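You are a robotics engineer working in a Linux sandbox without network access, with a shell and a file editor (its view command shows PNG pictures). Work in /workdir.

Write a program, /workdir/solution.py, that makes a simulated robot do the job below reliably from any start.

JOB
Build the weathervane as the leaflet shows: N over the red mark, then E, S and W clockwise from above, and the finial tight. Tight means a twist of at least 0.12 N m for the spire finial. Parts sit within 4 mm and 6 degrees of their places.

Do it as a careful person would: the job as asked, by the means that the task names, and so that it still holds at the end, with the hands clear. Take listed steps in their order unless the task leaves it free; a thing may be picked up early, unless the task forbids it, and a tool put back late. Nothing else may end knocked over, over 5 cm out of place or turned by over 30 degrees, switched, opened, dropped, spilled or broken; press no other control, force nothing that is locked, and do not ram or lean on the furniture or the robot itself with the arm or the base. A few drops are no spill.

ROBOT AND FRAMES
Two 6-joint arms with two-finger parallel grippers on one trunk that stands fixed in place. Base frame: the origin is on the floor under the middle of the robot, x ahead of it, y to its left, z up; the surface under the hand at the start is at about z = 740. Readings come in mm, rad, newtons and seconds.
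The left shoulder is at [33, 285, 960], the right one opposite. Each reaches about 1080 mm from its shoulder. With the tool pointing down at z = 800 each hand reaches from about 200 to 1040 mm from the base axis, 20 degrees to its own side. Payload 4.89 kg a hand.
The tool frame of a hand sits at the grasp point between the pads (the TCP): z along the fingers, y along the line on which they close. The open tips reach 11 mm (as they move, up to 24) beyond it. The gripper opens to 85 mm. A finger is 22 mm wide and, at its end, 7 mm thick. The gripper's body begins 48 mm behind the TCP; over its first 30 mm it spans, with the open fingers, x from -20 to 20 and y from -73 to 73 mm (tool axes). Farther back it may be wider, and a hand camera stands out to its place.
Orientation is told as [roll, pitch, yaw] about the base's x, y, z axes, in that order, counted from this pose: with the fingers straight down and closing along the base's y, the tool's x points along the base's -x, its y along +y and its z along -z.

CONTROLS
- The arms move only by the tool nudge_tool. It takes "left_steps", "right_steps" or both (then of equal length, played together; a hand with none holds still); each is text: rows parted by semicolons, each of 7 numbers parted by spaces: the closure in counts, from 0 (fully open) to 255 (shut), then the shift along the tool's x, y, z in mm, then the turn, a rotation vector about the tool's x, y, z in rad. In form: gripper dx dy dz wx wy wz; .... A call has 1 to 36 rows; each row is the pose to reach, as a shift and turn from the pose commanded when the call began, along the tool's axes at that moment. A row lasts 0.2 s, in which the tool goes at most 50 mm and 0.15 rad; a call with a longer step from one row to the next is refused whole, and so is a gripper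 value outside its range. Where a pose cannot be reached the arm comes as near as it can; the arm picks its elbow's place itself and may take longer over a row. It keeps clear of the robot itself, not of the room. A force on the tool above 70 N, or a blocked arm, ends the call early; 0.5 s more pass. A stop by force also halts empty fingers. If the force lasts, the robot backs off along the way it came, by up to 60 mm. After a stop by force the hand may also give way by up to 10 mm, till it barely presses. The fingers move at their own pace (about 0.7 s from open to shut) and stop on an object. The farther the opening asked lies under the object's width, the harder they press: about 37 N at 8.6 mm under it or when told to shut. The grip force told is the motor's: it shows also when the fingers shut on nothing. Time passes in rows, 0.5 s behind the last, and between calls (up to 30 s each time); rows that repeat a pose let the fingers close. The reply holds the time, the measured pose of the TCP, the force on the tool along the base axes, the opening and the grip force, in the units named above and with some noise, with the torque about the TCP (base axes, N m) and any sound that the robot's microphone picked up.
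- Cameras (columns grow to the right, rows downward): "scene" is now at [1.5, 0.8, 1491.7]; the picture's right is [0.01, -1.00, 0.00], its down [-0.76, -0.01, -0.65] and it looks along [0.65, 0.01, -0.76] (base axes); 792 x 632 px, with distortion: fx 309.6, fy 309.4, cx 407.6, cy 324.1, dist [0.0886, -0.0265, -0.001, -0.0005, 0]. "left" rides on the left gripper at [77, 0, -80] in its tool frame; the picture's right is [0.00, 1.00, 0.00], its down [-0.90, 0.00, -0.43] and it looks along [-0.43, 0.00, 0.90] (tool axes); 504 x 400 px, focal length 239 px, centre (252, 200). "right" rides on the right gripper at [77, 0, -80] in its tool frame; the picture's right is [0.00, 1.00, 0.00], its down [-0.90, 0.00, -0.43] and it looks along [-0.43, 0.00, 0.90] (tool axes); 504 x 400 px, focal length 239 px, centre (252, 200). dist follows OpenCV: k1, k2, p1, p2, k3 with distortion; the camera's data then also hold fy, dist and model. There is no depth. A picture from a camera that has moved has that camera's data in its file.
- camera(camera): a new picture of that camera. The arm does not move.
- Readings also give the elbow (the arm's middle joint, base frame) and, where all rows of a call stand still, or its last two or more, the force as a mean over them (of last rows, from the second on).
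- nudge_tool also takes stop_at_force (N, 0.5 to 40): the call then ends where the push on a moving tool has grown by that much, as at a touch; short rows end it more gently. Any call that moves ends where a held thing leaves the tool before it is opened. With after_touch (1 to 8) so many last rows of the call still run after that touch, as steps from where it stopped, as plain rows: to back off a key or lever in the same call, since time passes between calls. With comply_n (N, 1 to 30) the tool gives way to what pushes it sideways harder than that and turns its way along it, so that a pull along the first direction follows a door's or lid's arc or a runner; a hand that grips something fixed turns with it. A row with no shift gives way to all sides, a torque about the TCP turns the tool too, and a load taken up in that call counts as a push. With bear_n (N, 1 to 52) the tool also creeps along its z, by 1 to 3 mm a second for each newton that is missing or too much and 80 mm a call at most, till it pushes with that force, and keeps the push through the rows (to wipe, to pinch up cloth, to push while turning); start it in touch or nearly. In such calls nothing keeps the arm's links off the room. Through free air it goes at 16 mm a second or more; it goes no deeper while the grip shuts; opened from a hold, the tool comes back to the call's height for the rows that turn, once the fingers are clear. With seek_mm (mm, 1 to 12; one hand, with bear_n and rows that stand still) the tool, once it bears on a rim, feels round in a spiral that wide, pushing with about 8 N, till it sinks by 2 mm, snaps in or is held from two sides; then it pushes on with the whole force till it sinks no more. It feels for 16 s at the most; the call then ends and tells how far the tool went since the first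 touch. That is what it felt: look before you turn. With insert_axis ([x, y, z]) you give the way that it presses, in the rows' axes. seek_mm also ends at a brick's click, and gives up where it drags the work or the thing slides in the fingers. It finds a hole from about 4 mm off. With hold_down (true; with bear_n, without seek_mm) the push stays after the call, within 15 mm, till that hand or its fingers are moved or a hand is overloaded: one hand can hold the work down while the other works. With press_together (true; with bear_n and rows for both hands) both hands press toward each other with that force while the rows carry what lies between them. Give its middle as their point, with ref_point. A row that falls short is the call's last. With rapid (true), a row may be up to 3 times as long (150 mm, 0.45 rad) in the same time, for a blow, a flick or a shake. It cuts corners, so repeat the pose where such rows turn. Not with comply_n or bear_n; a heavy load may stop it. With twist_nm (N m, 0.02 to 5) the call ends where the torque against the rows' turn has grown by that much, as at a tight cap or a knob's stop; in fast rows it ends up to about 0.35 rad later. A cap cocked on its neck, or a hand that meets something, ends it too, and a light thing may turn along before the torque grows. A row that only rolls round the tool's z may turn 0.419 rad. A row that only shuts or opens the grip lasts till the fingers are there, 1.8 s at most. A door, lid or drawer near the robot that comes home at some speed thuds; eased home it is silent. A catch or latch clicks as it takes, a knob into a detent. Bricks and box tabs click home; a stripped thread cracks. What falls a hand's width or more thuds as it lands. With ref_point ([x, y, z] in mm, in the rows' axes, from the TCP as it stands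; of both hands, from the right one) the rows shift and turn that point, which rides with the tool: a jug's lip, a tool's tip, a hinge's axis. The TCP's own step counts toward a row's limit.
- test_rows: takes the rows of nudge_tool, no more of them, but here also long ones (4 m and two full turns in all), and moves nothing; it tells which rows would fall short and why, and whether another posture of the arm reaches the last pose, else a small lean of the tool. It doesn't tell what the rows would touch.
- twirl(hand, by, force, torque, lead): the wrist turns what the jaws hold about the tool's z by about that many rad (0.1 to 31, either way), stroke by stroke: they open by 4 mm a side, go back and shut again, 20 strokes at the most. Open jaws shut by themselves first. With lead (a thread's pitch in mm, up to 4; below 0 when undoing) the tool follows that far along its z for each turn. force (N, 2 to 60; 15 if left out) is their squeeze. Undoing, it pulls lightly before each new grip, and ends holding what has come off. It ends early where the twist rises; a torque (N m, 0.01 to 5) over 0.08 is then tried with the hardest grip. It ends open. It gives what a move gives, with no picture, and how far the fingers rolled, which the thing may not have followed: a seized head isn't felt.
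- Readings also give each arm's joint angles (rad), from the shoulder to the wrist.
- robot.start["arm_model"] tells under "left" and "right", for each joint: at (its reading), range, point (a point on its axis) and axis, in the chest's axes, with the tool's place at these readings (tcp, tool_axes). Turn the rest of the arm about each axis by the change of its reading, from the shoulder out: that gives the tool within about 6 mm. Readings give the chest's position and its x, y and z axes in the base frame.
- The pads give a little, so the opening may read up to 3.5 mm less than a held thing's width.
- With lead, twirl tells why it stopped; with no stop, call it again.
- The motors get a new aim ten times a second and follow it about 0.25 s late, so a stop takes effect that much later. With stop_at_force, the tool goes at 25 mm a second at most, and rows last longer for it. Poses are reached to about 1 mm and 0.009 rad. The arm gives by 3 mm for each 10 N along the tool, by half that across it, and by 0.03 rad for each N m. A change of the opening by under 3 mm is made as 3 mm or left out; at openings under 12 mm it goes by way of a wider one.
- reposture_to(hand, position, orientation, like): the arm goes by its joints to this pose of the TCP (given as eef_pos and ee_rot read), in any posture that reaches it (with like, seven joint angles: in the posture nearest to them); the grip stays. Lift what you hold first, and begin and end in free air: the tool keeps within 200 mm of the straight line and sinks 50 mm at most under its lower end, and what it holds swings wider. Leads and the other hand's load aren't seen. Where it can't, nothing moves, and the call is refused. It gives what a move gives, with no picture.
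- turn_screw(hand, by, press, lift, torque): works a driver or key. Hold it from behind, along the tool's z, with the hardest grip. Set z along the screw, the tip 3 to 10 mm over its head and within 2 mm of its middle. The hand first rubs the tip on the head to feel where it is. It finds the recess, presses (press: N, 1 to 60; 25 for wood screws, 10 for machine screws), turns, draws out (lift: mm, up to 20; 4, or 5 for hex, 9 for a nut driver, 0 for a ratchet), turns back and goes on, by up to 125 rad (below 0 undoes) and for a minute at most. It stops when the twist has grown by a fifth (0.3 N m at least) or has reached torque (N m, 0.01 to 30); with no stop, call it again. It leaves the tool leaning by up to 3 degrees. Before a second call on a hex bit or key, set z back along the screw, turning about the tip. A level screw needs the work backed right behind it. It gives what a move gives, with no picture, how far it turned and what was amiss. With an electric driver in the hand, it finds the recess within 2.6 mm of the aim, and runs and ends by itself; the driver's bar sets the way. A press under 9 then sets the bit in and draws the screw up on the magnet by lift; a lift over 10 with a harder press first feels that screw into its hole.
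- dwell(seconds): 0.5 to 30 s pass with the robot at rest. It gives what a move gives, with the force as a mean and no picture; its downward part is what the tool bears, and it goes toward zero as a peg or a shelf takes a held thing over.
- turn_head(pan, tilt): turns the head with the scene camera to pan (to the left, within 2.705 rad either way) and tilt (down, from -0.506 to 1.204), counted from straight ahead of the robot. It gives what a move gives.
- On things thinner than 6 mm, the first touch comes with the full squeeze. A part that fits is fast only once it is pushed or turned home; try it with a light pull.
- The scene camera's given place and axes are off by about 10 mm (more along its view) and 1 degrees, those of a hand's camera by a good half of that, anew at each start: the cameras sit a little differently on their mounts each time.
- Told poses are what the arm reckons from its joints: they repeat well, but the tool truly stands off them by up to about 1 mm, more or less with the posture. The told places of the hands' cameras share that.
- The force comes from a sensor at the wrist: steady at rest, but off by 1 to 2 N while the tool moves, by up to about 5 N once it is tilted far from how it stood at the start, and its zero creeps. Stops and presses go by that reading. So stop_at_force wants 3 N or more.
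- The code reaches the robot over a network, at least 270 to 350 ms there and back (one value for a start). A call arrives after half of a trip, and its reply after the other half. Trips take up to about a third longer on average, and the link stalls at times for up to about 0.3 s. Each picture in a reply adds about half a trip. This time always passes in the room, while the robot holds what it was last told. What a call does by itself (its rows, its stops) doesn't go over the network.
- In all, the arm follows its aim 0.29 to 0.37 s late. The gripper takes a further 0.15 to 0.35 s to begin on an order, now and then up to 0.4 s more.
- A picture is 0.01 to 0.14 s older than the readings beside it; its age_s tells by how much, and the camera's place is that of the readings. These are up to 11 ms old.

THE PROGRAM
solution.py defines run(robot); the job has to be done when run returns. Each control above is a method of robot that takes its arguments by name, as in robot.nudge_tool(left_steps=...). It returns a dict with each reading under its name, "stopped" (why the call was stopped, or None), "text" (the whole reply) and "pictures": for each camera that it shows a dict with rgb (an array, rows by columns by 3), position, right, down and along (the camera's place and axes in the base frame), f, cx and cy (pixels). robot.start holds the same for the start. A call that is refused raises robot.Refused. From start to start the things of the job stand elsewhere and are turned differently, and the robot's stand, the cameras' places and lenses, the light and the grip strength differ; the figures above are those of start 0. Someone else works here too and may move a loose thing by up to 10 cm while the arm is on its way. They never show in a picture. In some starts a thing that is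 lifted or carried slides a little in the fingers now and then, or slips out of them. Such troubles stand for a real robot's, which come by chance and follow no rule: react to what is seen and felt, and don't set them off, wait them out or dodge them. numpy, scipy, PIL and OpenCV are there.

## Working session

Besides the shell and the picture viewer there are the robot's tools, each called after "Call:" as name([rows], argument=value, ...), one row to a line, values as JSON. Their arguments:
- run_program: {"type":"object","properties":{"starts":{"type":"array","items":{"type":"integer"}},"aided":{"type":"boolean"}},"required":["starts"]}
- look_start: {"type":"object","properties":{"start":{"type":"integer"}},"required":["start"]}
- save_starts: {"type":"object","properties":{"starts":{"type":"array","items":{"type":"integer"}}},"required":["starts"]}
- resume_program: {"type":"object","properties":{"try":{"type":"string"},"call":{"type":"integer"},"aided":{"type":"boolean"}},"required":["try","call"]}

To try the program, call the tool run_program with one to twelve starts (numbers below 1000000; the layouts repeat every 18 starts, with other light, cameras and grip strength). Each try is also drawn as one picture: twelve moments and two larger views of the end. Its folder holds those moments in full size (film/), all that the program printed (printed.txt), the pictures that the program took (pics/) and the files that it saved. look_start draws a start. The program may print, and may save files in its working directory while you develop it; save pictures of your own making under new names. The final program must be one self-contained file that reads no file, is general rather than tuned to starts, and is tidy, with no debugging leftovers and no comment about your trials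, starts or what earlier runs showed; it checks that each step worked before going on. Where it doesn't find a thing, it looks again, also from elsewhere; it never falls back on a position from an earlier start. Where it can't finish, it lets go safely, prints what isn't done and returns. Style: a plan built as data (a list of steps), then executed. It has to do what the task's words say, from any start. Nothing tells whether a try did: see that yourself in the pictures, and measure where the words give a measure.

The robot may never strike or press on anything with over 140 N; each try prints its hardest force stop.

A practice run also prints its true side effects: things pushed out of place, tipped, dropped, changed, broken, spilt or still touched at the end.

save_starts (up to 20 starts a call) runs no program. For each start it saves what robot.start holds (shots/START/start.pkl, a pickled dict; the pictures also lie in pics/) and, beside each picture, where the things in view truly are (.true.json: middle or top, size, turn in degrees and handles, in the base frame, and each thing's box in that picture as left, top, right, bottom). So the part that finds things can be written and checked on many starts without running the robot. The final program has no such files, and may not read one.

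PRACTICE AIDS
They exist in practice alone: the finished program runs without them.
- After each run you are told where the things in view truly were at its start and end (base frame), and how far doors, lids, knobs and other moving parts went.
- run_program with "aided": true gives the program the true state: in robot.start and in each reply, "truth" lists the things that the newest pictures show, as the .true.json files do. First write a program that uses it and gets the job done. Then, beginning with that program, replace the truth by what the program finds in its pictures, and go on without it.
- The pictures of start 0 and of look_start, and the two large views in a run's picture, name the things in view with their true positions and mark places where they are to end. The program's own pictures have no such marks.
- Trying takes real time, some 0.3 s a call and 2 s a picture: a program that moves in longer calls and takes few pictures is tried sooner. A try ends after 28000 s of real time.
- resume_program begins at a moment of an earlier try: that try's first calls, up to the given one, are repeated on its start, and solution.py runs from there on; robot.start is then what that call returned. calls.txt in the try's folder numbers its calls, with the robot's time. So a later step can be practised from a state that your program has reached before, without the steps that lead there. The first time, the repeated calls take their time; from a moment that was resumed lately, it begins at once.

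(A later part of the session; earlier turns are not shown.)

Call:
run_program(starts=[179,180,181,182,183,184,185,186,187,188,189,190])

```text
start 179: the program ran to its end; ended at 1002 s after 363 calls; force stops 0; side effects: none; picture: runs/048_start179/film.png
truly, at the start (base frame, mm): weathervane foot middle [846.0, 30.0, 850.0], turned 97.0 degrees; large globe middle [738.0, 336.0, 784.0], turned 118.0 degrees; compass hub middle [476.0, 77.0, 753.0], turned -162.0 degrees; small globe middle [649.0, 367.0, 758.0], turned 47.0 degrees; nylon bearing ring middle [776.0, 282.0, 774.0], turned -73.0 degrees; wind arrow middle [855.0, 316.0, 793.0], turned -73.0 degrees; north arm middle [681.0, -238.0, 789.0], turned -57.0 degrees; east arm middle [487.0, -215.0, 789.0], turned -57.0 degrees; south arm middle [555.0, -320.0, 789.0], turned -57.0 degrees; west arm middle [613.0, -134.0, 789.0], turned -57.0 degrees; spire finial middle [574.0, 37.0, 762.0], turned -92.0 degrees; letter board middle [581.0, -222.0, 758.0], turned -57.0 degrees; weathervane leaflet middle [875.0, -367.0, 873.0], turned -87.0 degrees; globe board middle [769.0, 272.0, 766.0], turned -73.0 degrees
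truly, at the end (base frame, mm): weathervane foot middle [846.0, 30.0, 850.0], turned 97.0 degrees; large globe middle [847.0, 30.0, 816.0], turned 101.0 degrees; compass hub middle [846.0, 30.0, 855.0], turned -84.0 degrees; small globe middle [846.0, 30.0, 886.0], turned 85.0 degrees; nylon bearing ring middle [846.0, 30.0, 910.0], turned -79.0 degrees; wind arrow middle [847.0, 25.0, 937.0], turned 97.0 degrees; north arm middle [839.0, 99.0, 876.0], turned 96.0 degrees; east arm middle [914.0, 37.0, 876.0], turned 6.0 degrees; south arm middle [854.0, -39.0, 876.0], turned -84.0 degrees; west arm middle [776.0, 22.0, 876.0], turned -174.0 degrees; spire finial middle [846.0, 30.0, 972.0], turned -94.0 degrees
The weathervane is built and its finial is tight.

start 180: the program ran to its end; ended at 1158 s after 416 calls; force stops 0; side effects: none; picture: runs/048_start180/film.png
truly, at the start (base frame, mm): weathervane foot middle [608.0, -30.0, 850.0], turned -50.0 degrees; large globe middle [814.0, 239.0, 766.0], turned -83.0 degrees; compass hub middle [504.0, 379.0, 761.0], turned 37.0 degrees; small globe middle [457.0, 152.0, 776.0], turned 139.0 degrees; nylon bearing ring middle [578.0, 242.0, 774.0], turned -95.0 degrees; wind arrow middle [663.0, 245.0, 793.0], turned -95.0 degrees; north arm middle [569.0, -443.0, 789.0], turned -108.0 degrees; east arm middle [465.0, -277.0, 789.0], turned -108.0 degrees; south arm middle [426.0, -397.0, 789.0], turned -108.0 degrees; west arm middle [607.0, -325.0, 789.0], turned -108.0 degrees; spire finial middle [744.0, -50.0, 762.0], turned -118.0 degrees; weathervane leaflet middle [797.0, -422.0, 873.0], turned -90.0 degrees; globe board middle [567.0, 235.0, 766.0], turned -95.0 degrees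; letter board middle [518.0, -356.0, 758.0], turned -108.0 degrees
truly, at the end (base frame, mm): weathervane foot middle [608.0, -30.0, 850.0], turned -50.0 degrees; large globe middle [609.0, -30.0, 816.0], turned -157.0 degrees; compass hub middle [608.0, -30.0, 855.0], turned -140.0 degrees; small globe middle [608.0, -30.0, 886.0], turned 110.0 degrees; nylon bearing ring middle [608.0, -29.0, 910.0], turned -104.0 degrees; wind arrow middle [605.0, -26.0, 937.0], turned -49.0 degrees; north arm middle [652.0, -83.0, 876.0], turned -50.0 degrees; east arm middle [555.0, -74.0, 876.0], turned -140.0 degrees; south arm middle [564.0, 24.0, 876.0], turned 130.0 degrees; west arm middle [663.0, 15.0, 876.0], turned 40.0 degrees; spire finial middle [608.0, -30.0, 972.0], turned -2.0 degrees; letter board middle [518.0, -356.0, 758.0], turned -108.0 degrees
Fitting the N: the part left the fingers
The weathervane is built and its finial is tight.

start 181: the program ran to its end; ended at 1015 s after 359 calls; force stops 0; side effects: none; picture: runs/048_start181/film.png
truly, at the start (base frame, mm): weathervane foot middle [558.0, -96.0, 850.0], turned 180.0 degrees; large globe middle [528.0, 195.0, 767.0], turned 35.0 degrees; compass hub middle [664.0, 364.0, 767.0], turned 81.0 degrees; small globe middle [636.0, 79.0, 758.0], turned 71.0 degrees; nylon bearing ring middle [698.0, 253.0, 774.0], turned -97.0 degrees; wind arrow middle [784.0, 252.0, 793.0], turned -97.0 degrees; north arm middle [708.0, -411.0, 789.0], turned -92.0 degrees; east arm middle [564.0, -279.0, 789.0], turned -92.0 degrees; south arm middle [558.0, -405.0, 789.0], turned -92.0 degrees; west arm middle [713.0, -287.0, 789.0], turned -92.0 degrees; spire finial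 middle [708.0, 43.0, 762.0], turned 33.0 degrees; weathervane leaflet middle [896.0, -252.0, 873.0], turned -88.0 degrees; letter board middle [636.0, -341.0, 758.0], turned -92.0 degrees; globe board middle [687.0, 247.0, 766.0], turned -97.0 degrees
truly, at the end (base frame, mm): weathervane foot middle [558.0, -96.0, 850.0], turned 180.0 degrees; large globe middle [558.0, -96.0, 816.0], turned 21.0 degrees; compass hub middle [557.0, -96.0, 855.0], turned -1.0 degrees; small globe middle [558.0, -97.0, 886.0], turned 61.0 degrees; nylon bearing ring middle [558.0, -97.0, 910.0], turned -126.0 degrees; wind arrow middle [563.0, -96.0, 937.0], turned 180.0 degrees; north arm middle [488.0, -95.0, 876.0], turned 179.0 degrees; east arm middle [558.0, -28.0, 876.0], turned 89.0 degrees; south arm middle [627.0, -97.0, 876.0], turned -1.0 degrees; west arm middle [556.0, -167.0, 876.0], turned -91.0 degrees; spire finial middle [558.0, -96.0, 972.0], turned 21.0 degrees
The weathervane is built and its finial is tight.

start 182: the program ran to its end; ended at 981 s after 358 calls; force stops 0; side effects: none; picture: runs/048_start182/film.png
truly, at the start (base frame, mm): weathervane foot middle [821.0, 35.0, 850.0], turned -152.0 degrees; large globe middle [524.0, 49.0, 766.0], turned -110.0 degrees; compass hub middle [837.0, 228.0, 762.0], turned -95.0 degrees; small globe middle [862.0, 326.0, 758.0], turned -102.0 degrees; nylon bearing ring middle [691.0, 292.0, 774.0], turned -95.0 degrees; wind arrow middle [776.0, 295.0, 793.0], turned -95.0 degrees; north arm middle [692.0, -345.0, 789.0], turned -73.0 degrees; east arm middle [512.0, -267.0, 789.0], turned -73.0 degrees; south arm middle [548.0, -388.0, 789.0], turned -73.0 degrees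; west arm middle [656.0, -226.0, 789.0], turned -73.0 degrees; spire finial middle [632.0, -21.0, 762.0], turned 126.0 degrees; globe board middle [680.0, 285.0, 766.0], turned -95.0 degrees; letter board middle [601.0, -302.0, 758.0], turned -73.0 degrees; weathervane leaflet middle [938.0, -379.0, 873.0], turned -91.0 degrees
truly, at the end (base frame, mm): weathervane foot middle [821.0, 35.0, 850.0], turned -152.0 degrees; large globe middle [822.0, 35.0, 816.0], turned -136.0 degrees; compass hub middle [821.0, 35.0, 855.0], turned -151.0 degrees; small globe middle [822.0, 35.0, 886.0], turned -119.0 degrees; nylon bearing ring middle [821.0, 35.0, 910.0], turned -93.0 degrees; wind arrow middle [826.0, 37.0, 937.0], turned -152.0 degrees; north arm middle [761.0, 1.0, 876.0], turned -151.0 degrees; east arm middle [788.0, 95.0, 876.0], turned 119.0 degrees; south arm middle [882.0, 69.0, 876.0], turned 29.0 degrees; west arm middle [856.0, -26.0, 876.0], turned -61.0 degrees; spire finial middle [821.0, 35.0, 972.0], turned 145.0 degrees
The weathervane is built and its finial is tight.

start 183: the program ran to its end; ended at 981 s after 362 calls; force stops 0; side effects: none; picture: runs/048_start183/film.png
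truly, at the start (base frame, mm): weathervane foot middle [835.0, 34.0, 850.0], turned -29.0 degrees; large globe middle [623.0, 202.0, 766.0], turned -61.0 degrees; compass hub middle [786.0, 405.0, 771.0], turned -73.0 degrees; small globe middle [976.0, 107.0, 758.0], turned 31.0 degrees; nylon bearing ring middle [896.0, 366.0, 774.0], turned -83.0 degrees; wind arrow middle [979.0, 387.0, 793.0], turned -83.0 degrees; north arm middle [883.0, -293.0, 789.0], turned -92.0 degrees; east arm middle [737.0, -162.0, 789.0], turned -92.0 degrees; south arm middle [733.0, -288.0, 789.0], turned -92.0 degrees; west arm middle [887.0, -170.0, 789.0], turned -92.0 degrees; spire finial middle [731.0, 210.0, 762.0], turned -107.0 degrees; globe board middle [887.0, 358.0, 766.0], turned -83.0 degrees; letter board middle [810.0, -223.0, 758.0], turned -92.0 degrees
truly, at the end (base frame, mm): weathervane foot middle [835.0, 33.0, 850.0], turned -29.0 degrees; large globe middle [835.0, 33.0, 816.0], turned -81.0 degrees; compass hub middle [835.0, 33.0, 855.0], turned -120.0 degrees; small globe middle [835.0, 34.0, 886.0], turned 120.0 degrees; nylon bearing ring middle [836.0, 33.0, 910.0], turned -100.0 degrees; wind arrow middle [831.0, 36.0, 937.0], turned -29.0 degrees; north arm middle [896.0, -1.0, 876.0], turned -30.0 degrees; east arm middle [801.0, -26.0, 876.0], turned -120.0 degrees; south arm middle [775.0, 68.0, 876.0], turned 150.0 degrees; west arm middle [871.0, 95.0, 876.0], turned 60.0 degrees; spire finial middle [835.0, 33.0, 972.0], turned -122.0 degrees
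The weathervane is built and its finial is tight.

start 184: the program ran to its end; ended at 1084 s after 388 calls; force stops 0; side effects: none; picture: runs/048_start184/film.png
truly, at the start (base frame, mm): weathervane foot middle [586.0, 67.0, 850.0], turned -55.0 degrees; large globe middle [641.0, 254.0, 784.0], turned 118.0 degrees; compass hub middle [793.0, 126.0, 753.0], turned -159.0 degrees; small globe middle [864.0, 372.0, 758.0], turned 26.0 degrees; nylon bearing ring middle [720.0, 331.0, 774.0], turned -98.0 degrees; wind arrow middle [806.0, 330.0, 793.0], turned -98.0 degrees; north arm middle [655.0, -371.0, 789.0], turned -120.0 degrees; east arm middle [588.0, -187.0, 789.0], turned -120.0 degrees; south arm middle [525.0, -296.0, 789.0], turned -120.0 degrees; west arm middle [717.0, -264.0, 789.0], turned -120.0 degrees; spire finial middle [446.0, 143.0, 762.0], turned 118.0 degrees; letter board middle [623.0, -275.0, 758.0], turned -120.0 degrees; weathervane leaflet middle [919.0, -254.0, 873.0], turned -96.0 degrees; globe board middle [709.0, 325.0, 766.0], turned -98.0 degrees
truly, at the end (base frame, mm): weathervane foot middle [587.0, 67.0, 850.0], turned -55.0 degrees; large globe middle [587.0, 67.0, 816.0], turned 100.0 degrees; compass hub middle [587.0, 67.0, 855.0], turned -146.0 degrees; small globe middle [587.0, 67.0, 886.0], turned -33.0 degrees; nylon bearing ring middle [587.0, 67.0, 910.0], turned -149.0 degrees; wind arrow middle [584.0, 72.0, 937.0], turned -55.0 degrees; north arm middle [626.0, 10.0, 876.0], turned -56.0 degrees; east arm middle [530.0, 29.0, 876.0], turned -146.0 degrees; south arm middle [548.0, 125.0, 876.0], turned 124.0 degrees; west arm middle [645.0, 107.0, 876.0], turned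 34.0 degrees; spire finial middle [587.0, 67.0, 972.0], turned 141.0 degrees
The weathervane is built and its finial is tight.

start 185: the program ran to its end; ended at 1315 s after 480 calls; force stops 0; side effects: none; picture: runs/048_start185/film.png
truly, at the start (base frame, mm): weathervane foot middle [469.0, 27.0, 850.0], turned 13.0 degrees; large globe middle [802.0, 355.0, 766.0], turned 96.0 degrees; compass hub middle [750.0, 62.0, 753.0], turned 136.0 degrees; small globe middle [640.0, 63.0, 758.0], turned -95.0 degrees; nylon bearing ring middle [605.0, 308.0, 774.0], turned -88.0 degrees; wind arrow middle [689.0, 322.0, 793.0], turned -88.0 degrees; north arm middle [636.0, -362.0, 789.0], turned -79.0 degrees; east arm middle [465.0, -267.0, 789.0], turned -79.0 degrees; south arm middle [489.0, -390.0, 789.0], turned -79.0 degrees; west arm middle [613.0, -240.0, 789.0], turned -79.0 degrees; spire finial middle [665.0, -14.0, 762.0], turned 160.0 degrees; letter board middle [550.0, -310.0, 758.0], turned -79.0 degrees; globe board middle [595.0, 300.0, 766.0], turned -88.0 degrees; weathervane leaflet middle [900.0, -260.0, 873.0], turned -102.0 degrees
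truly, at the end (base frame, mm): weathervane foot middle [469.0, 27.0, 850.0], turned 13.0 degrees; large globe middle [470.0, 27.0, 816.0], turned 35.0 degrees; compass hub middle [469.0, 27.0, 855.0], turned 103.0 degrees; small globe middle [470.0, 27.0, 886.0], turned 148.0 degrees; nylon bearing ring middle [470.0, 27.0, 910.0], turned -114.0 degrees; wind arrow middle [464.0, 26.0, 937.0], turned 13.0 degrees; north arm middle [537.0, 43.0, 876.0], turned 13.0 degrees; east arm middle [485.0, -40.0, 876.0], turned -77.0 degrees; south arm middle [402.0, 12.0, 876.0], turned -167.0 degrees; west arm middle [454.0, 96.0, 876.0], turned 103.0 degrees; spire finial middle [469.0, 27.0, 972.0], turned 167.0 degrees
Fitting the large globe: the large globe has moved
Fitting the N: the part left the fingers
Fitting the S: the part left the fingers
Fitting the W: the part left the fingers
The weathervane is built and its finial is tight.

start 186: the program ran to its end; ended at 1431 s after 534 calls; force stops 0; side effects: none; picture: runs/048_start186/film.png
truly, at the start (base frame, mm): weathervane foot middle [829.0, -1.0, 850.0], turned -110.0 degrees; large globe middle [890.0, 278.0, 767.0], turned -123.0 degrees; compass hub middle [577.0, 34.0, 753.0], turned -128.0 degrees; small globe middle [749.0, 167.0, 776.0], turned -175.0 degrees; nylon bearing ring middle [722.0, 231.0, 774.0], turned -93.0 degrees; wind arrow middle [808.0, 237.0, 793.0], turned -93.0 degrees; north arm middle [735.0, -301.0, 789.0], turned -80.0 degrees; east arm middle [566.0, -202.0, 789.0], turned -80.0 degrees; south arm middle [588.0, -326.0, 789.0], turned -80.0 degrees; west arm middle [715.0, -179.0, 789.0], turned -80.0 degrees; spire finial middle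 [487.0, 82.0, 762.0], turned 12.0 degrees; globe board middle [712.0, 224.0, 766.0], turned -93.0 degrees; letter board middle [650.0, -247.0, 758.0], turned -80.0 degrees; weathervane leaflet middle [947.0, -422.0, 873.0], turned -90.0 degrees
truly, at the end (base frame, mm): weathervane foot middle [829.0, -1.0, 850.0], turned -110.0 degrees; large globe middle [830.0, -1.0, 816.0], turned -120.0 degrees; compass hub middle [829.0, -1.0, 855.0], turned -109.0 degrees; small globe middle [829.0, -2.0, 886.0], turned 180.0 degrees; nylon bearing ring middle [829.0, -1.0, 910.0], turned -129.0 degrees; wind arrow middle [831.0, 4.0, 937.0], turned -110.0 degrees; north arm middle [806.0, -66.0, 876.0], turned -109.0 degrees; east arm middle [765.0, 22.0, 876.0], turned 161.0 degrees; south arm middle [853.0, 64.0, 876.0], turned 71.0 degrees; west arm middle [896.0, -25.0, 876.0], turned -19.0 degrees; spire finial middle [829.0, -1.0, 972.0], turned 11.0 degrees
Fitting the S: the part left the fingers
Fitting the W: the part left the fingers
The weathervane is built and its finial is tight.

start 187: the program ran to its end; ended at 1267 s after 468 calls; force stops 0; side effects: none; picture: runs/048_start187/film.png
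truly, at the start (base frame, mm): weathervane foot middle [846.0, -99.0, 850.0], turned 173.0 degrees; large globe middle [640.0, -103.0, 766.0], turned 54.0 degrees; compass hub middle [732.0, 89.0, 753.0], turned 129.0 degrees; small globe middle [956.0, 74.0, 758.0], turned 87.0 degrees; nylon bearing ring middle [887.0, 193.0, 774.0], turned -73.0 degrees; wind arrow middle [965.0, 228.0, 793.0], turned -73.0 degrees; north arm middle [764.0, -499.0, 789.0], turned -118.0 degrees; east arm middle [690.0, -318.0, 789.0], turned -118.0 degrees; south arm middle [631.0, -429.0, 789.0], turned -118.0 degrees; west arm middle [822.0, -390.0, 789.0], turned -118.0 degrees; spire finial middle [638.0, 130.0, 762.0], turned 101.0 degrees; letter board middle [729.0, -405.0, 758.0], turned -118.0 degrees; globe board middle [879.0, 183.0, 766.0], turned -73.0 degrees
truly, at the end (base frame, mm): weathervane foot middle [846.0, -99.0, 850.0], turned 173.0 degrees; large globe middle [846.0, -99.0, 816.0], turned 46.0 degrees; compass hub middle [846.0, -99.0, 855.0], turned 81.0 degrees; small globe middle [847.0, -99.0, 886.0], turned 99.0 degrees; nylon bearing ring middle [846.0, -99.0, 910.0], turned -79.0 degrees; wind arrow middle [851.0, -99.0, 937.0], turned 173.0 degrees; north arm middle [778.0, -88.0, 876.0], turned 171.0 degrees; east arm middle [857.0, -31.0, 876.0], turned 81.0 degrees; south arm middle [915.0, -110.0, 876.0], turned -9.0 degrees; west arm middle [835.0, -168.0, 876.0], turned -99.0 degrees; spire finial middle [846.0, -99.0, 972.0], turned 74.0 degrees
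Fitting the E: the part left the fingers
The weathervane is built and its finial is tight.

start 188: the program ran to its end; ended at 1378 s after 477 calls; force stops 0; side effects: none; picture: runs/048_start188/film.png
truly, at the start (base frame, mm): weathervane foot middle [689.0, -16.0, 850.0], turned 85.0 degrees; large globe middle [478.0, -58.0, 766.0], turned -111.0 degrees; compass hub middle [671.0, 429.0, 765.0], turned 137.0 degrees; small globe middle [689.0, 182.0, 758.0], turned -51.0 degrees; nylon bearing ring middle [670.0, 317.0, 774.0], turned -97.0 degrees; wind arrow middle [755.0, 317.0, 793.0], turned -97.0 degrees; north arm middle [698.0, -360.0, 789.0], turned -89.0 degrees; east arm middle [545.0, -238.0, 789.0], turned -89.0 degrees; south arm middle [548.0, -364.0, 789.0], turned -89.0 degrees; west arm middle [695.0, -236.0, 789.0], turned -89.0 degrees; spire finial middle [538.0, 79.0, 762.0], turned -46.0 degrees; globe board middle [659.0, 311.0, 766.0], turned -97.0 degrees; letter board middle [621.0, -295.0, 758.0], turned -89.0 degrees; weathervane leaflet middle [894.0, -353.0, 873.0], turned -86.0 degrees
truly, at the end (base frame, mm): weathervane foot middle [689.0, -16.0, 850.0], turned 85.0 degrees; large globe middle [689.0, -16.0, 816.0], turned -131.0 degrees; compass hub middle [689.0, -16.0, 855.0], turned 85.0 degrees; small globe middle [689.0, -16.0, 886.0], turned -3.0 degrees; nylon bearing ring middle [689.0, -16.0, 910.0], turned -131.0 degrees; wind arrow middle [689.0, -21.0, 937.0], turned 85.0 degrees; north arm middle [695.0, 53.0, 876.0], turned 85.0 degrees; east arm middle [758.0, -22.0, 876.0], turned -5.0 degrees; south arm middle [684.0, -85.0, 876.0], turned -95.0 degrees; west arm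 middle [619.0, -10.0, 876.0], turned 175.0 degrees; spire finial middle [689.0, -16.0, 972.0], turned -49.0 degrees
Fitting the hub: the part left the fingers
The weathervane is built and its finial is tight.

start 189: the program ran to its end; ended at 1013 s after 371 calls; force stops 0; side effects: none; picture: runs/048_start189/film.png
truly, at the start (base frame, mm): weathervane foot middle [536.0, -70.0, 850.0], turned 172.0 degrees; large globe middle [619.0, 354.0, 784.0], turned 142.0 degrees; compass hub middle [553.0, 164.0, 753.0], turned -97.0 degrees; small globe middle [917.0, 248.0, 758.0], turned 100.0 degrees; nylon bearing ring middle [740.0, 275.0, 774.0], turned -90.0 degrees; wind arrow middle [825.0, 285.0, 793.0], turned -90.0 degrees; north arm middle [832.0, -327.0, 789.0], turned -92.0 degrees; east arm middle [685.0, -198.0, 789.0], turned -92.0 degrees; south arm middle [682.0, -323.0, 789.0], turned -92.0 degrees; west arm middle [835.0, -203.0, 789.0], turned -92.0 degrees; spire finial middle [612.0, -444.0, 762.0], turned 87.0 degrees; letter board middle [759.0, -258.0, 758.0], turned -92.0 degrees; globe board middle [730.0, 268.0, 766.0], turned -90.0 degrees; weathervane leaflet middle [1011.0, -282.0, 873.0], turned -93.0 degrees
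truly, at the end (base frame, mm): weathervane foot middle [536.0, -70.0, 850.0], turned 172.0 degrees; large globe middle [535.0, -71.0, 816.0], turned 115.0 degrees; compass hub middle [536.0, -70.0, 855.0], turned -98.0 degrees; small globe middle [535.0, -70.0, 886.0], turned 43.0 degrees; nylon bearing ring middle [536.0, -71.0, 910.0], turned -109.0 degrees; wind arrow middle [541.0, -71.0, 937.0], turned 172.0 degrees; north arm middle [467.0, -61.0, 876.0], turned 172.0 degrees; east arm middle [545.0, -2.0, 876.0], turned 82.0 degrees; south arm middle [604.0, -80.0, 876.0], turned -8.0 degrees; west arm middle [526.0, -140.0, 876.0], turned -98.0 degrees; spire finial middle [536.0, -70.0, 972.0], turned 139.0 degrees
The weathervane is built and its finial is tight.

start 190: the program ran to its end; ended at 1049 s after 390 calls; force stops 0; side effects: none; picture: runs/048_start190/film.png
truly, at the start (base frame, mm): weathervane foot middle [754.0, 2.0, 850.0], turned 97.0 degrees; large globe middle [582.0, 68.0, 766.0], turned 174.0 degrees; compass hub middle [818.0, 185.0, 753.0], turned -106.0 degrees; small globe middle [492.0, -38.0, 758.0], turned -48.0 degrees; nylon bearing ring middle [659.0, 240.0, 774.0], turned -93.0 degrees; wind arrow middle [745.0, 246.0, 793.0], turned -93.0 degrees; north arm middle [609.0, -288.0, 789.0], turned -66.0 degrees; east arm middle [420.0, -235.0, 789.0], turned -66.0 degrees; south arm middle [472.0, -349.0, 789.0], turned -66.0 degrees; west arm middle [558.0, -175.0, 789.0], turned -66.0 degrees; spire finial middle [621.0, -57.0, 762.0], turned -34.0 degrees; letter board middle [513.0, -257.0, 758.0], turned -66.0 degrees; globe board middle [649.0, 233.0, 766.0], turned -93.0 degrees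; weathervane leaflet middle [894.0, -313.0, 873.0], turned -94.0 degrees
truly, at the end (base frame, mm): weathervane foot middle [754.0, 2.0, 850.0], turned 97.0 degrees; large globe middle [753.0, 2.0, 816.0], turned 144.0 degrees; compass hub middle [754.0, 2.0, 855.0], turned -174.0 degrees; small globe middle [754.0, 2.0, 886.0], turned -21.0 degrees; nylon bearing ring middle [754.0, 2.0, 910.0], turned -98.0 degrees; wind arrow middle [754.0, -3.0, 937.0], turned 97.0 degrees; north arm middle [747.0, 71.0, 876.0], turned 96.0 degrees; east arm middle [822.0, 9.0, 876.0], turned 6.0 degrees; south arm middle [761.0, -67.0, 876.0], turned -84.0 degrees; west arm middle [684.0, -5.0, 876.0], turned -174.0 degrees; spire finial middle [754.0, 2.0, 972.0], turned -75.0 degrees
The weathervane is built and its finial is tight.
```

```bash
cd /workdir/runs; for s in 180 185 186 187 188; do echo == $s; grep -n -B3 "left the tool" 048_start$s/calls.txt | cut -c1-260; done | head -70; head -5 048_start185/calls.txt | cut -c1-200
```

```text
== 180
== 185
== 186
== 187
== 188
1 2.2 s nudge_tool
2 4.0 s nudge_tool
3 4.4 s camera
4 7.2 s nudge_tool
5 7.5 s camera
```

View /workdir/runs/048_start185/film.png

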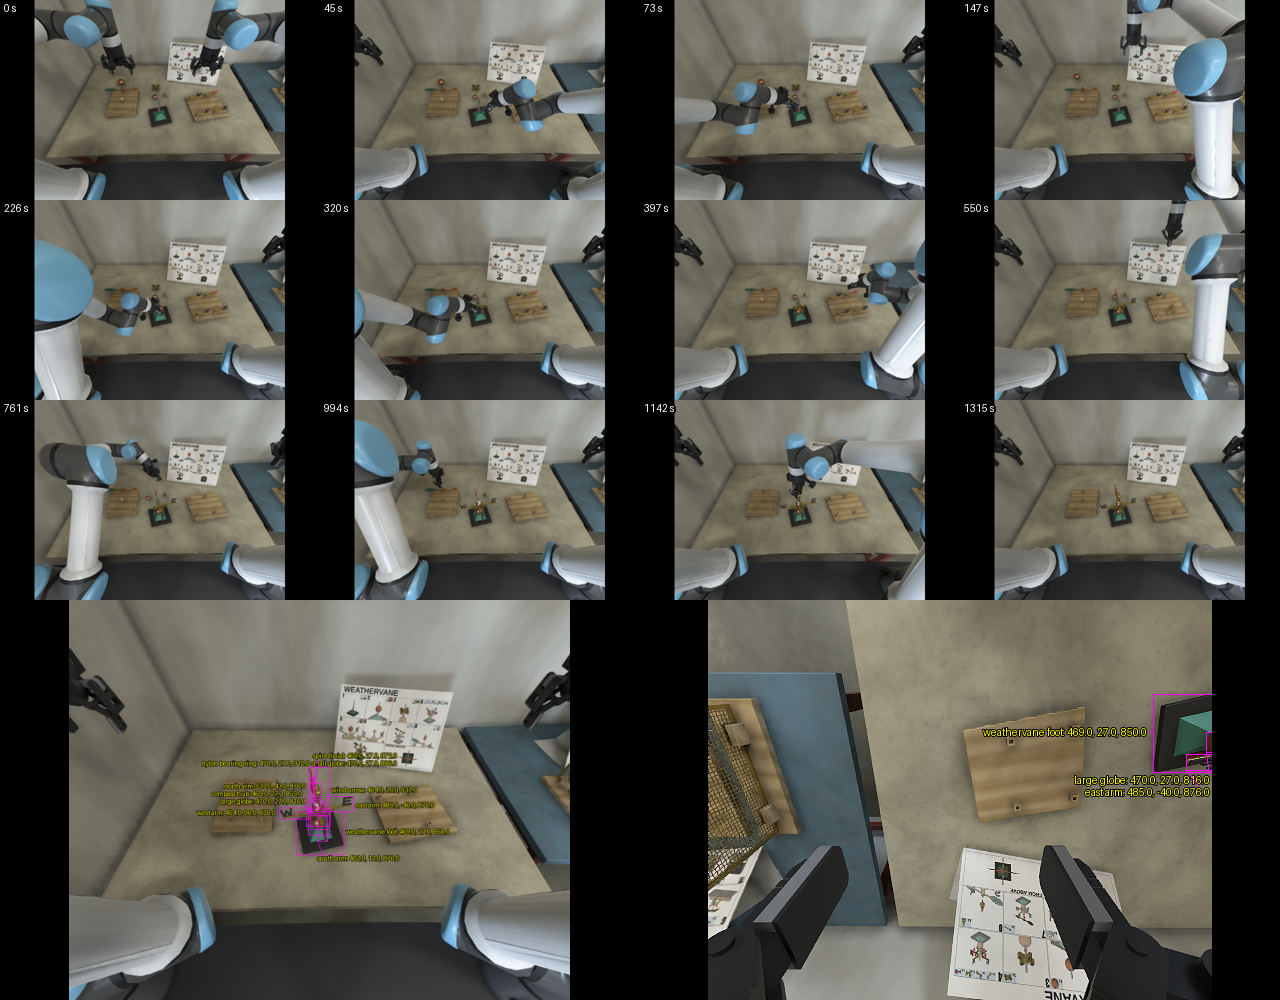

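```bash
cd /workdir/runs; ls 048_start185/pics | grep -v json | tr '\n' ' ' | cut -c1-2600; echo; cat ../dev/pp.py; sed -n 1,400p ../dev/s4_arm.py | grep -n "class Arm" 
```

```text
000_left.png 000_right.png 000_scene.png 003_right.png 006_right.png 008_right.png 012_left.png 015_left.png 017_left.png 021_right.png 024_right.png 026_right.png 029_right.png 031_right.png 034_right.png 038_left.png 040_left.png 043_left.png 045_left.png 048_left.png 050_left.png 054_left.png 057_left.png 061_left.png 063_left.png 066_left.png 068_left.png 072_right.png 074_right.png 077_right.png 082_left.png 085_left.png 088_left.png 096_left.png 099_left.png 116_left.png 119_left.png 124_left.png 126_left.png 129_left.png 137_left.png 140_left.png 155_left.png 158_left.png 163_right.png 165_right.png 168_right.png 176_right.png 178_right.png 180_right.png 183_left.png 186_left.png 188_left.png 193_right.png 195_right.png 198_right.png 206_right.png 208_right.png 219_right.png 221_right.png 224_right.png 226_right.png 230_right.png 237_right.png 239_right.png 250_right.png 252_right.png 255_right.png 258_right.png 261_right.png 268_right.png 271_right.png 273_right.png 276_right.png 279_left.png 281_left.png 283_left.png 288_right.png 290_right.png 293_right.png 300_right.png 304_right.png 316_right.png 318_right.png 321_right.png 323_right.png 326_right.png 333_right.png 337_right.png 339_right.png 341_right.png 344_left.png 346_left.png 348_left.png 352_left.png 354_left.png 357_left.png 364_left.png 368_left.png 378_right.png 380_right.png 391_right.png 393_right.png 397_left.png 399_left.png 403_left.png 410_left.png 412_left.png 425_left.png 427_left.png 430_left.png 432_left.png 435_left.png 443_left.png 445_left.png 456_left.png 458_left.png 461_left.png 463_left.png 466_left.png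 474_left.png 476_left.png 487_left.png 489_left.png 494_right.png 496_right.png 499_right.png 506_right.png 508_right.png 525_right.png 528_right.png 530_right.png 532_right.png 

import sys,glob,os,cv2,numpy as np
r=glob.glob('/workdir/runs/*_start'+sys.argv[1])[-1]; a,b=int(sys.argv[2]),int(sys.argv[3]); sc=float(sys.argv[4]) if len(sys.argv)>4 else .5
ps=[p for p in sorted(glob.glob(r+'/pics/*.png')) if a<=int(os.path.basename(p).split('_')[0])<=b]
ims=[]
for p in ps:
    im=cv2.resize(cv2.imread(p)[::-1,::-1],None,fx=sc,fy=sc,interpolation=cv2.INTER_AREA); cv2.putText(im,os.path.basename(p)[:-4],(4,14),0,.45,(0,255,255),1); ims.append(im)
c=int(1280//ims[0].shape[1])
while len(ims)%c: ims.append(ims[0]*0)
cv2.imwrite('/tmp/a.png',np.vstack([np.hstack(ims[i:i+c]) for i in range(0,len(ims),c)]))
196:class Arm:
```

```bash
cd /workdir/dev; sed -n '/^class Arm/,$p' s4_arm.py
```

```text
class Arm:
    """One arm: its readings, its camera, what it holds, and its elementary moves."""

    def __init__(self, robot, hand):
        self.robot = robot
        self.hand = hand
        self.readings = robot.start
        self.aim = self.tool
        self.closure = 0
        self.camera = Camera()
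        self.load = None
        self.sure = np.eye(4)
        self.width = 0.0
        self.tare = np.zeros(3)
        self.misses = 0

    @property
    def tool(self):
        rotation = Rotation.from_euler("xyz", self.readings[self.hand + "_ee_rot"]).as_matrix()
        return pose(rotation, self.readings[self.hand + "_eef_pos"]) @ turn("y", 180)

    @property
    def gap(self):
        return self.readings[self.hand + "_finger_gap"]

    @property
    def force(self):
        return np.array(self.readings[self.hand + "_wrist_force"])

    @property
    def grip(self):
        return Grip(0, inverse(self.load.frame), self.width)

    @property
    def slid(self):
        """Whether the held part seems to have moved between the pads since its place there was last sure."""
        distance, angle = difference(inverse(self.sure) @ PADS, inverse(self.load.frame) @ PADS)
        return distance > 2.5 or angle > 4.5

    def call(self, control, **arguments):
        """Uses one of the robot's controls and returns its reply."""
        try:
            return getattr(self.robot, control)(**arguments)
        except self.robot.Refused as refusal:
            raise Trouble(f"{control} was refused: {refusal}") from refusal

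    def play(self, poses, **options):
        """Runs through the poses; returns why the arm was stopped, or None."""
        while poses:
            steps = [unscrew(inverse(self.aim) @ p) for p in poses[:20]]
            rows = "; ".join(" ".join([str(self.closure)] + [f"{v:.5f}" for v in s]) for s in steps)
            self.readings = self.call("nudge_tool", **{self.hand + "_steps": rows}, **options)
            self.aim, poses = poses[len(steps) - 1], poses[len(steps):]
            off, askew = difference(self.aim, self.tool)
            if self.load and self.gap < max(self.width - 4, self.width / 2):
                note(self.hand, "LOST", self.gap, self.tool[:3, 3], self.readings["stopped"])  # dev
                self.aim, self.load = self.tool, None
                raise Trouble("the part left the fingers")
            if self.readings["stopped"] or off > 8 or askew > 3:
                note(self.hand, "stop", re.sub("; the commanded.*|stopped in | .(left|right) hand.|on the tool changed.*", "", self.readings["stopped"] or ""), unscrew(inverse(self.aim) @ self.tool)[:3], self.force)  # dev
                self.aim = self.tool
                return self.readings["stopped"] or "the arm fell short"
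            if not options and not poses:
                self.aim = between(self.aim, self.tool, 0.25)
        return None

    def follow(self, poses):
        """Runs through the poses in free air, and goes back a little the same way if it is stopped."""
        passed = [self.aim, *poses]
        stopped = self.play(poses)
        if stopped:
            reached = np.argmin([np.dot(difference(tool, self.tool), (1, 2)) for tool in passed])
            for tool in passed[:max(reached, 1)][:-4:-1]:
                self.line(tool, 15)
            raise Trouble(f"the {self.hand} arm was stopped on its way: {stopped}")

    def line(self, goal, step=30.0, **options):
        distance, angle = difference(self.aim, goal)
        count = max(1, int(np.ceil(max(distance / step, angle / 7.8))))
        return self.play([between(self.aim, goal, (i + 1) / count) for i in range(count)] + [goal], **options)

    def rest(self):
        """The force on the tool, as a mean at a standstill."""
        self.readings = self.call("dwell", seconds=0.5)
        return self.force

    def set_gap(self, gap):
        self.closure = int(np.clip(round(255 * (1 - gap / FULL_GAP)), 0, 255))
        self.play([self.aim])

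    def twirl(self, angle, **options):
        """Turns what is between the fingers along its thread by so many rad; returns why it stopped, or None."""
        self.readings = self.call("twirl", hand=self.hand, by=angle, lead=PITCH * np.sign(angle), **options)
        note("twirl", angle, self.readings["stopped"], self.readings.get("fingers rolled"), self.tool[:3, 3], self.force, self.gap)  # dev
        self.aim = self.tool
        return self.readings["stopped"]

    def let_go(self):
        """Opens the fingers and draws them back."""
        self.load = None
        self.set_gap(opening(self.width) - 4)
        self.line(backed(self.hand, self.aim, 50), stop_at_force=15)

    def view(self):
        picture = self.call("camera", camera=self.hand)
        keep(self, picture)  # dev
        return View(picture["pictures"][self.hand], self.camera, self.tool[:3, 3], self.gap)
```

```bash
cd /workdir/dev; cat > /tmp/pick.py <<'E'
import sys,glob,os,cv2,numpy as np
ims=[]
for a in sys.argv[1:]:
    s,ns=a.split(':')
    r=glob.glob('/workdir/runs/*_start'+s)[-1]
    for n in ns.split(','):
        p=glob.glob(f'{r}/pics/{int(n):03d}_*.png')[0]
        im=cv2.resize(cv2.imread(p)[::-1,::-1],None,fx=.63,fy=.63,interpolation=cv2.INTER_AREA); cv2.putText(im,s+' '+os.path.basename(p)[:-4],(4,14),0,.45,(0,255,255),1); ims.append(im)
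c=4
while len(ims)%c: ims.append(ims[0]*0)
cv2.imwrite('/tmp/a.png',np.vstack([np.hstack(ims[i:i+c]) for i in range(0,len(ims),c)]))
E
python /tmp/pick.py 185:168,176,178,180,261,268,271,273,326,333,337,339; sed -n '150,165p;238,250p;296,310p' ../runs/048_start185/calls.txt | tr '\n' ';'; for s in 180 186 187; do echo; ls ../runs/048_start$s/pics | grep -v json | sed 's/.png//; s/_left/l/; s/_right/r/' | tr '\n' ' ' | cut -c150-; done
```

```text
150 367.2 s camera;151 370.9 s nudge_tool;152 373.1 s nudge_tool;153 373.4 s camera;154 376.3 s nudge_tool;155 376.6 s camera;156 379.3 s nudge_tool;157 379.7 s camera;158 390.5 s nudge_tool;159 394.0 s nudge_tool;160 397.1 s nudge_tool;161 397.4 s camera;162 401.5 s nudge_tool;163 401.9 s camera;164 404.3 s nudge_tool;165 406.0 s nudge_tool;238 552.7 s camera;239 556.4 s nudge_tool;240 558.4 s nudge_tool;241 558.8 s camera;242 561.6 s nudge_tool;243 562.0 s camera;244 564.7 s nudge_tool;245 565.0 s camera;246 578.3 s nudge_tool;247 581.8 s nudge_tool;248 584.7 s nudge_tool;249 585.0 s camera;250 589.1 s nudge_tool;296 688.6 s nudge_tool;297 689.0 s camera;298 691.6 s nudge_tool;299 692.1 s camera;300 695.7 s nudge_tool;301 697.8 s nudge_tool;302 698.2 s camera;303 701.0 s nudge_tool;304 701.4 s camera;305 704.0 s nudge_tool;306 704.3 s camera;307 722.6 s nudge_tool;308 726.3 s nudge_tool;309 726.7 s camera;310 730.8 s nudge_tool;
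 097l 101l 109l 112l 127l 129l 134r 136r 141r 149r 151r 153r 156l 160r 162r 165r 168l 170l 172l 177r 179r 183r 190r 193r 204l 207l 218l 220l 225r 227r 230r 237r 240r 250r 252r 256r 258r 262r 270r 273r 284r 286r 289r 291r 295r 303r 306r 317r 319r 323l 325l 329l 336l 338l 351l 353l 356l 358l 361l 369l 371l 382l 384l 388l 390l 394l 401l 403l 405r 409l 420l 422l 425l 428l 432l 439l 442l 460l 462l 464l 466l 

 087l 090l 107l 109l 113l 115l 119l 127l 129l 144l 147l 151r 153r 157r 164r 167r 178r 180r 183r 186r 189r 196r 200r 211r 213r 219l 221l 224l 232l 235l 237l 239l 242r 245r 247r 252l 255l 260r 267r 270r 281l 284l 287l 294l 296l 307r 310r 321r 323r 326r 334r 337r 340r 351r 353r 356r 358r 361r 368r 372r 374r 376r 379l 381l 383l 388r 390r 393r 400r 404r 416l 418l 421l 429l 431l 440r 442r 453r 455r 459l 461l 464l 472l 474l 486l 488l 492l 494l 497l 504l 506l 518l 520l 523l 525l 528l 535l 537l 549l 551l 554l 556l 559l 566l 568l 585l 587l 589l 591l 

 101r 105r 113r 115r 131r 133r 136r 139r 142r 150r 152r 163r 166r 169r 171r 176r 183r 187r 189r 191r 194l 197l 199l 204r 206r 212l 220l 223l 233l 235l 238l 246l 248l 259r 261r 272r 274r 278r 280r 284r 291r 295r 305r 307r 311r 313r 317r 324r 326r 337r 339r 344l 346l 348l 350l 353l 355l 358l 366l 368l 378l 380l 383l 385l 389l 396l 398l 411l 413l 416l 418l 421l 429l 431l 442l 444l 447l 449l 453l 460l 463l 477l 479l 483r 485r 488r 495r 497r 515r 517r 519r 521r 
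```

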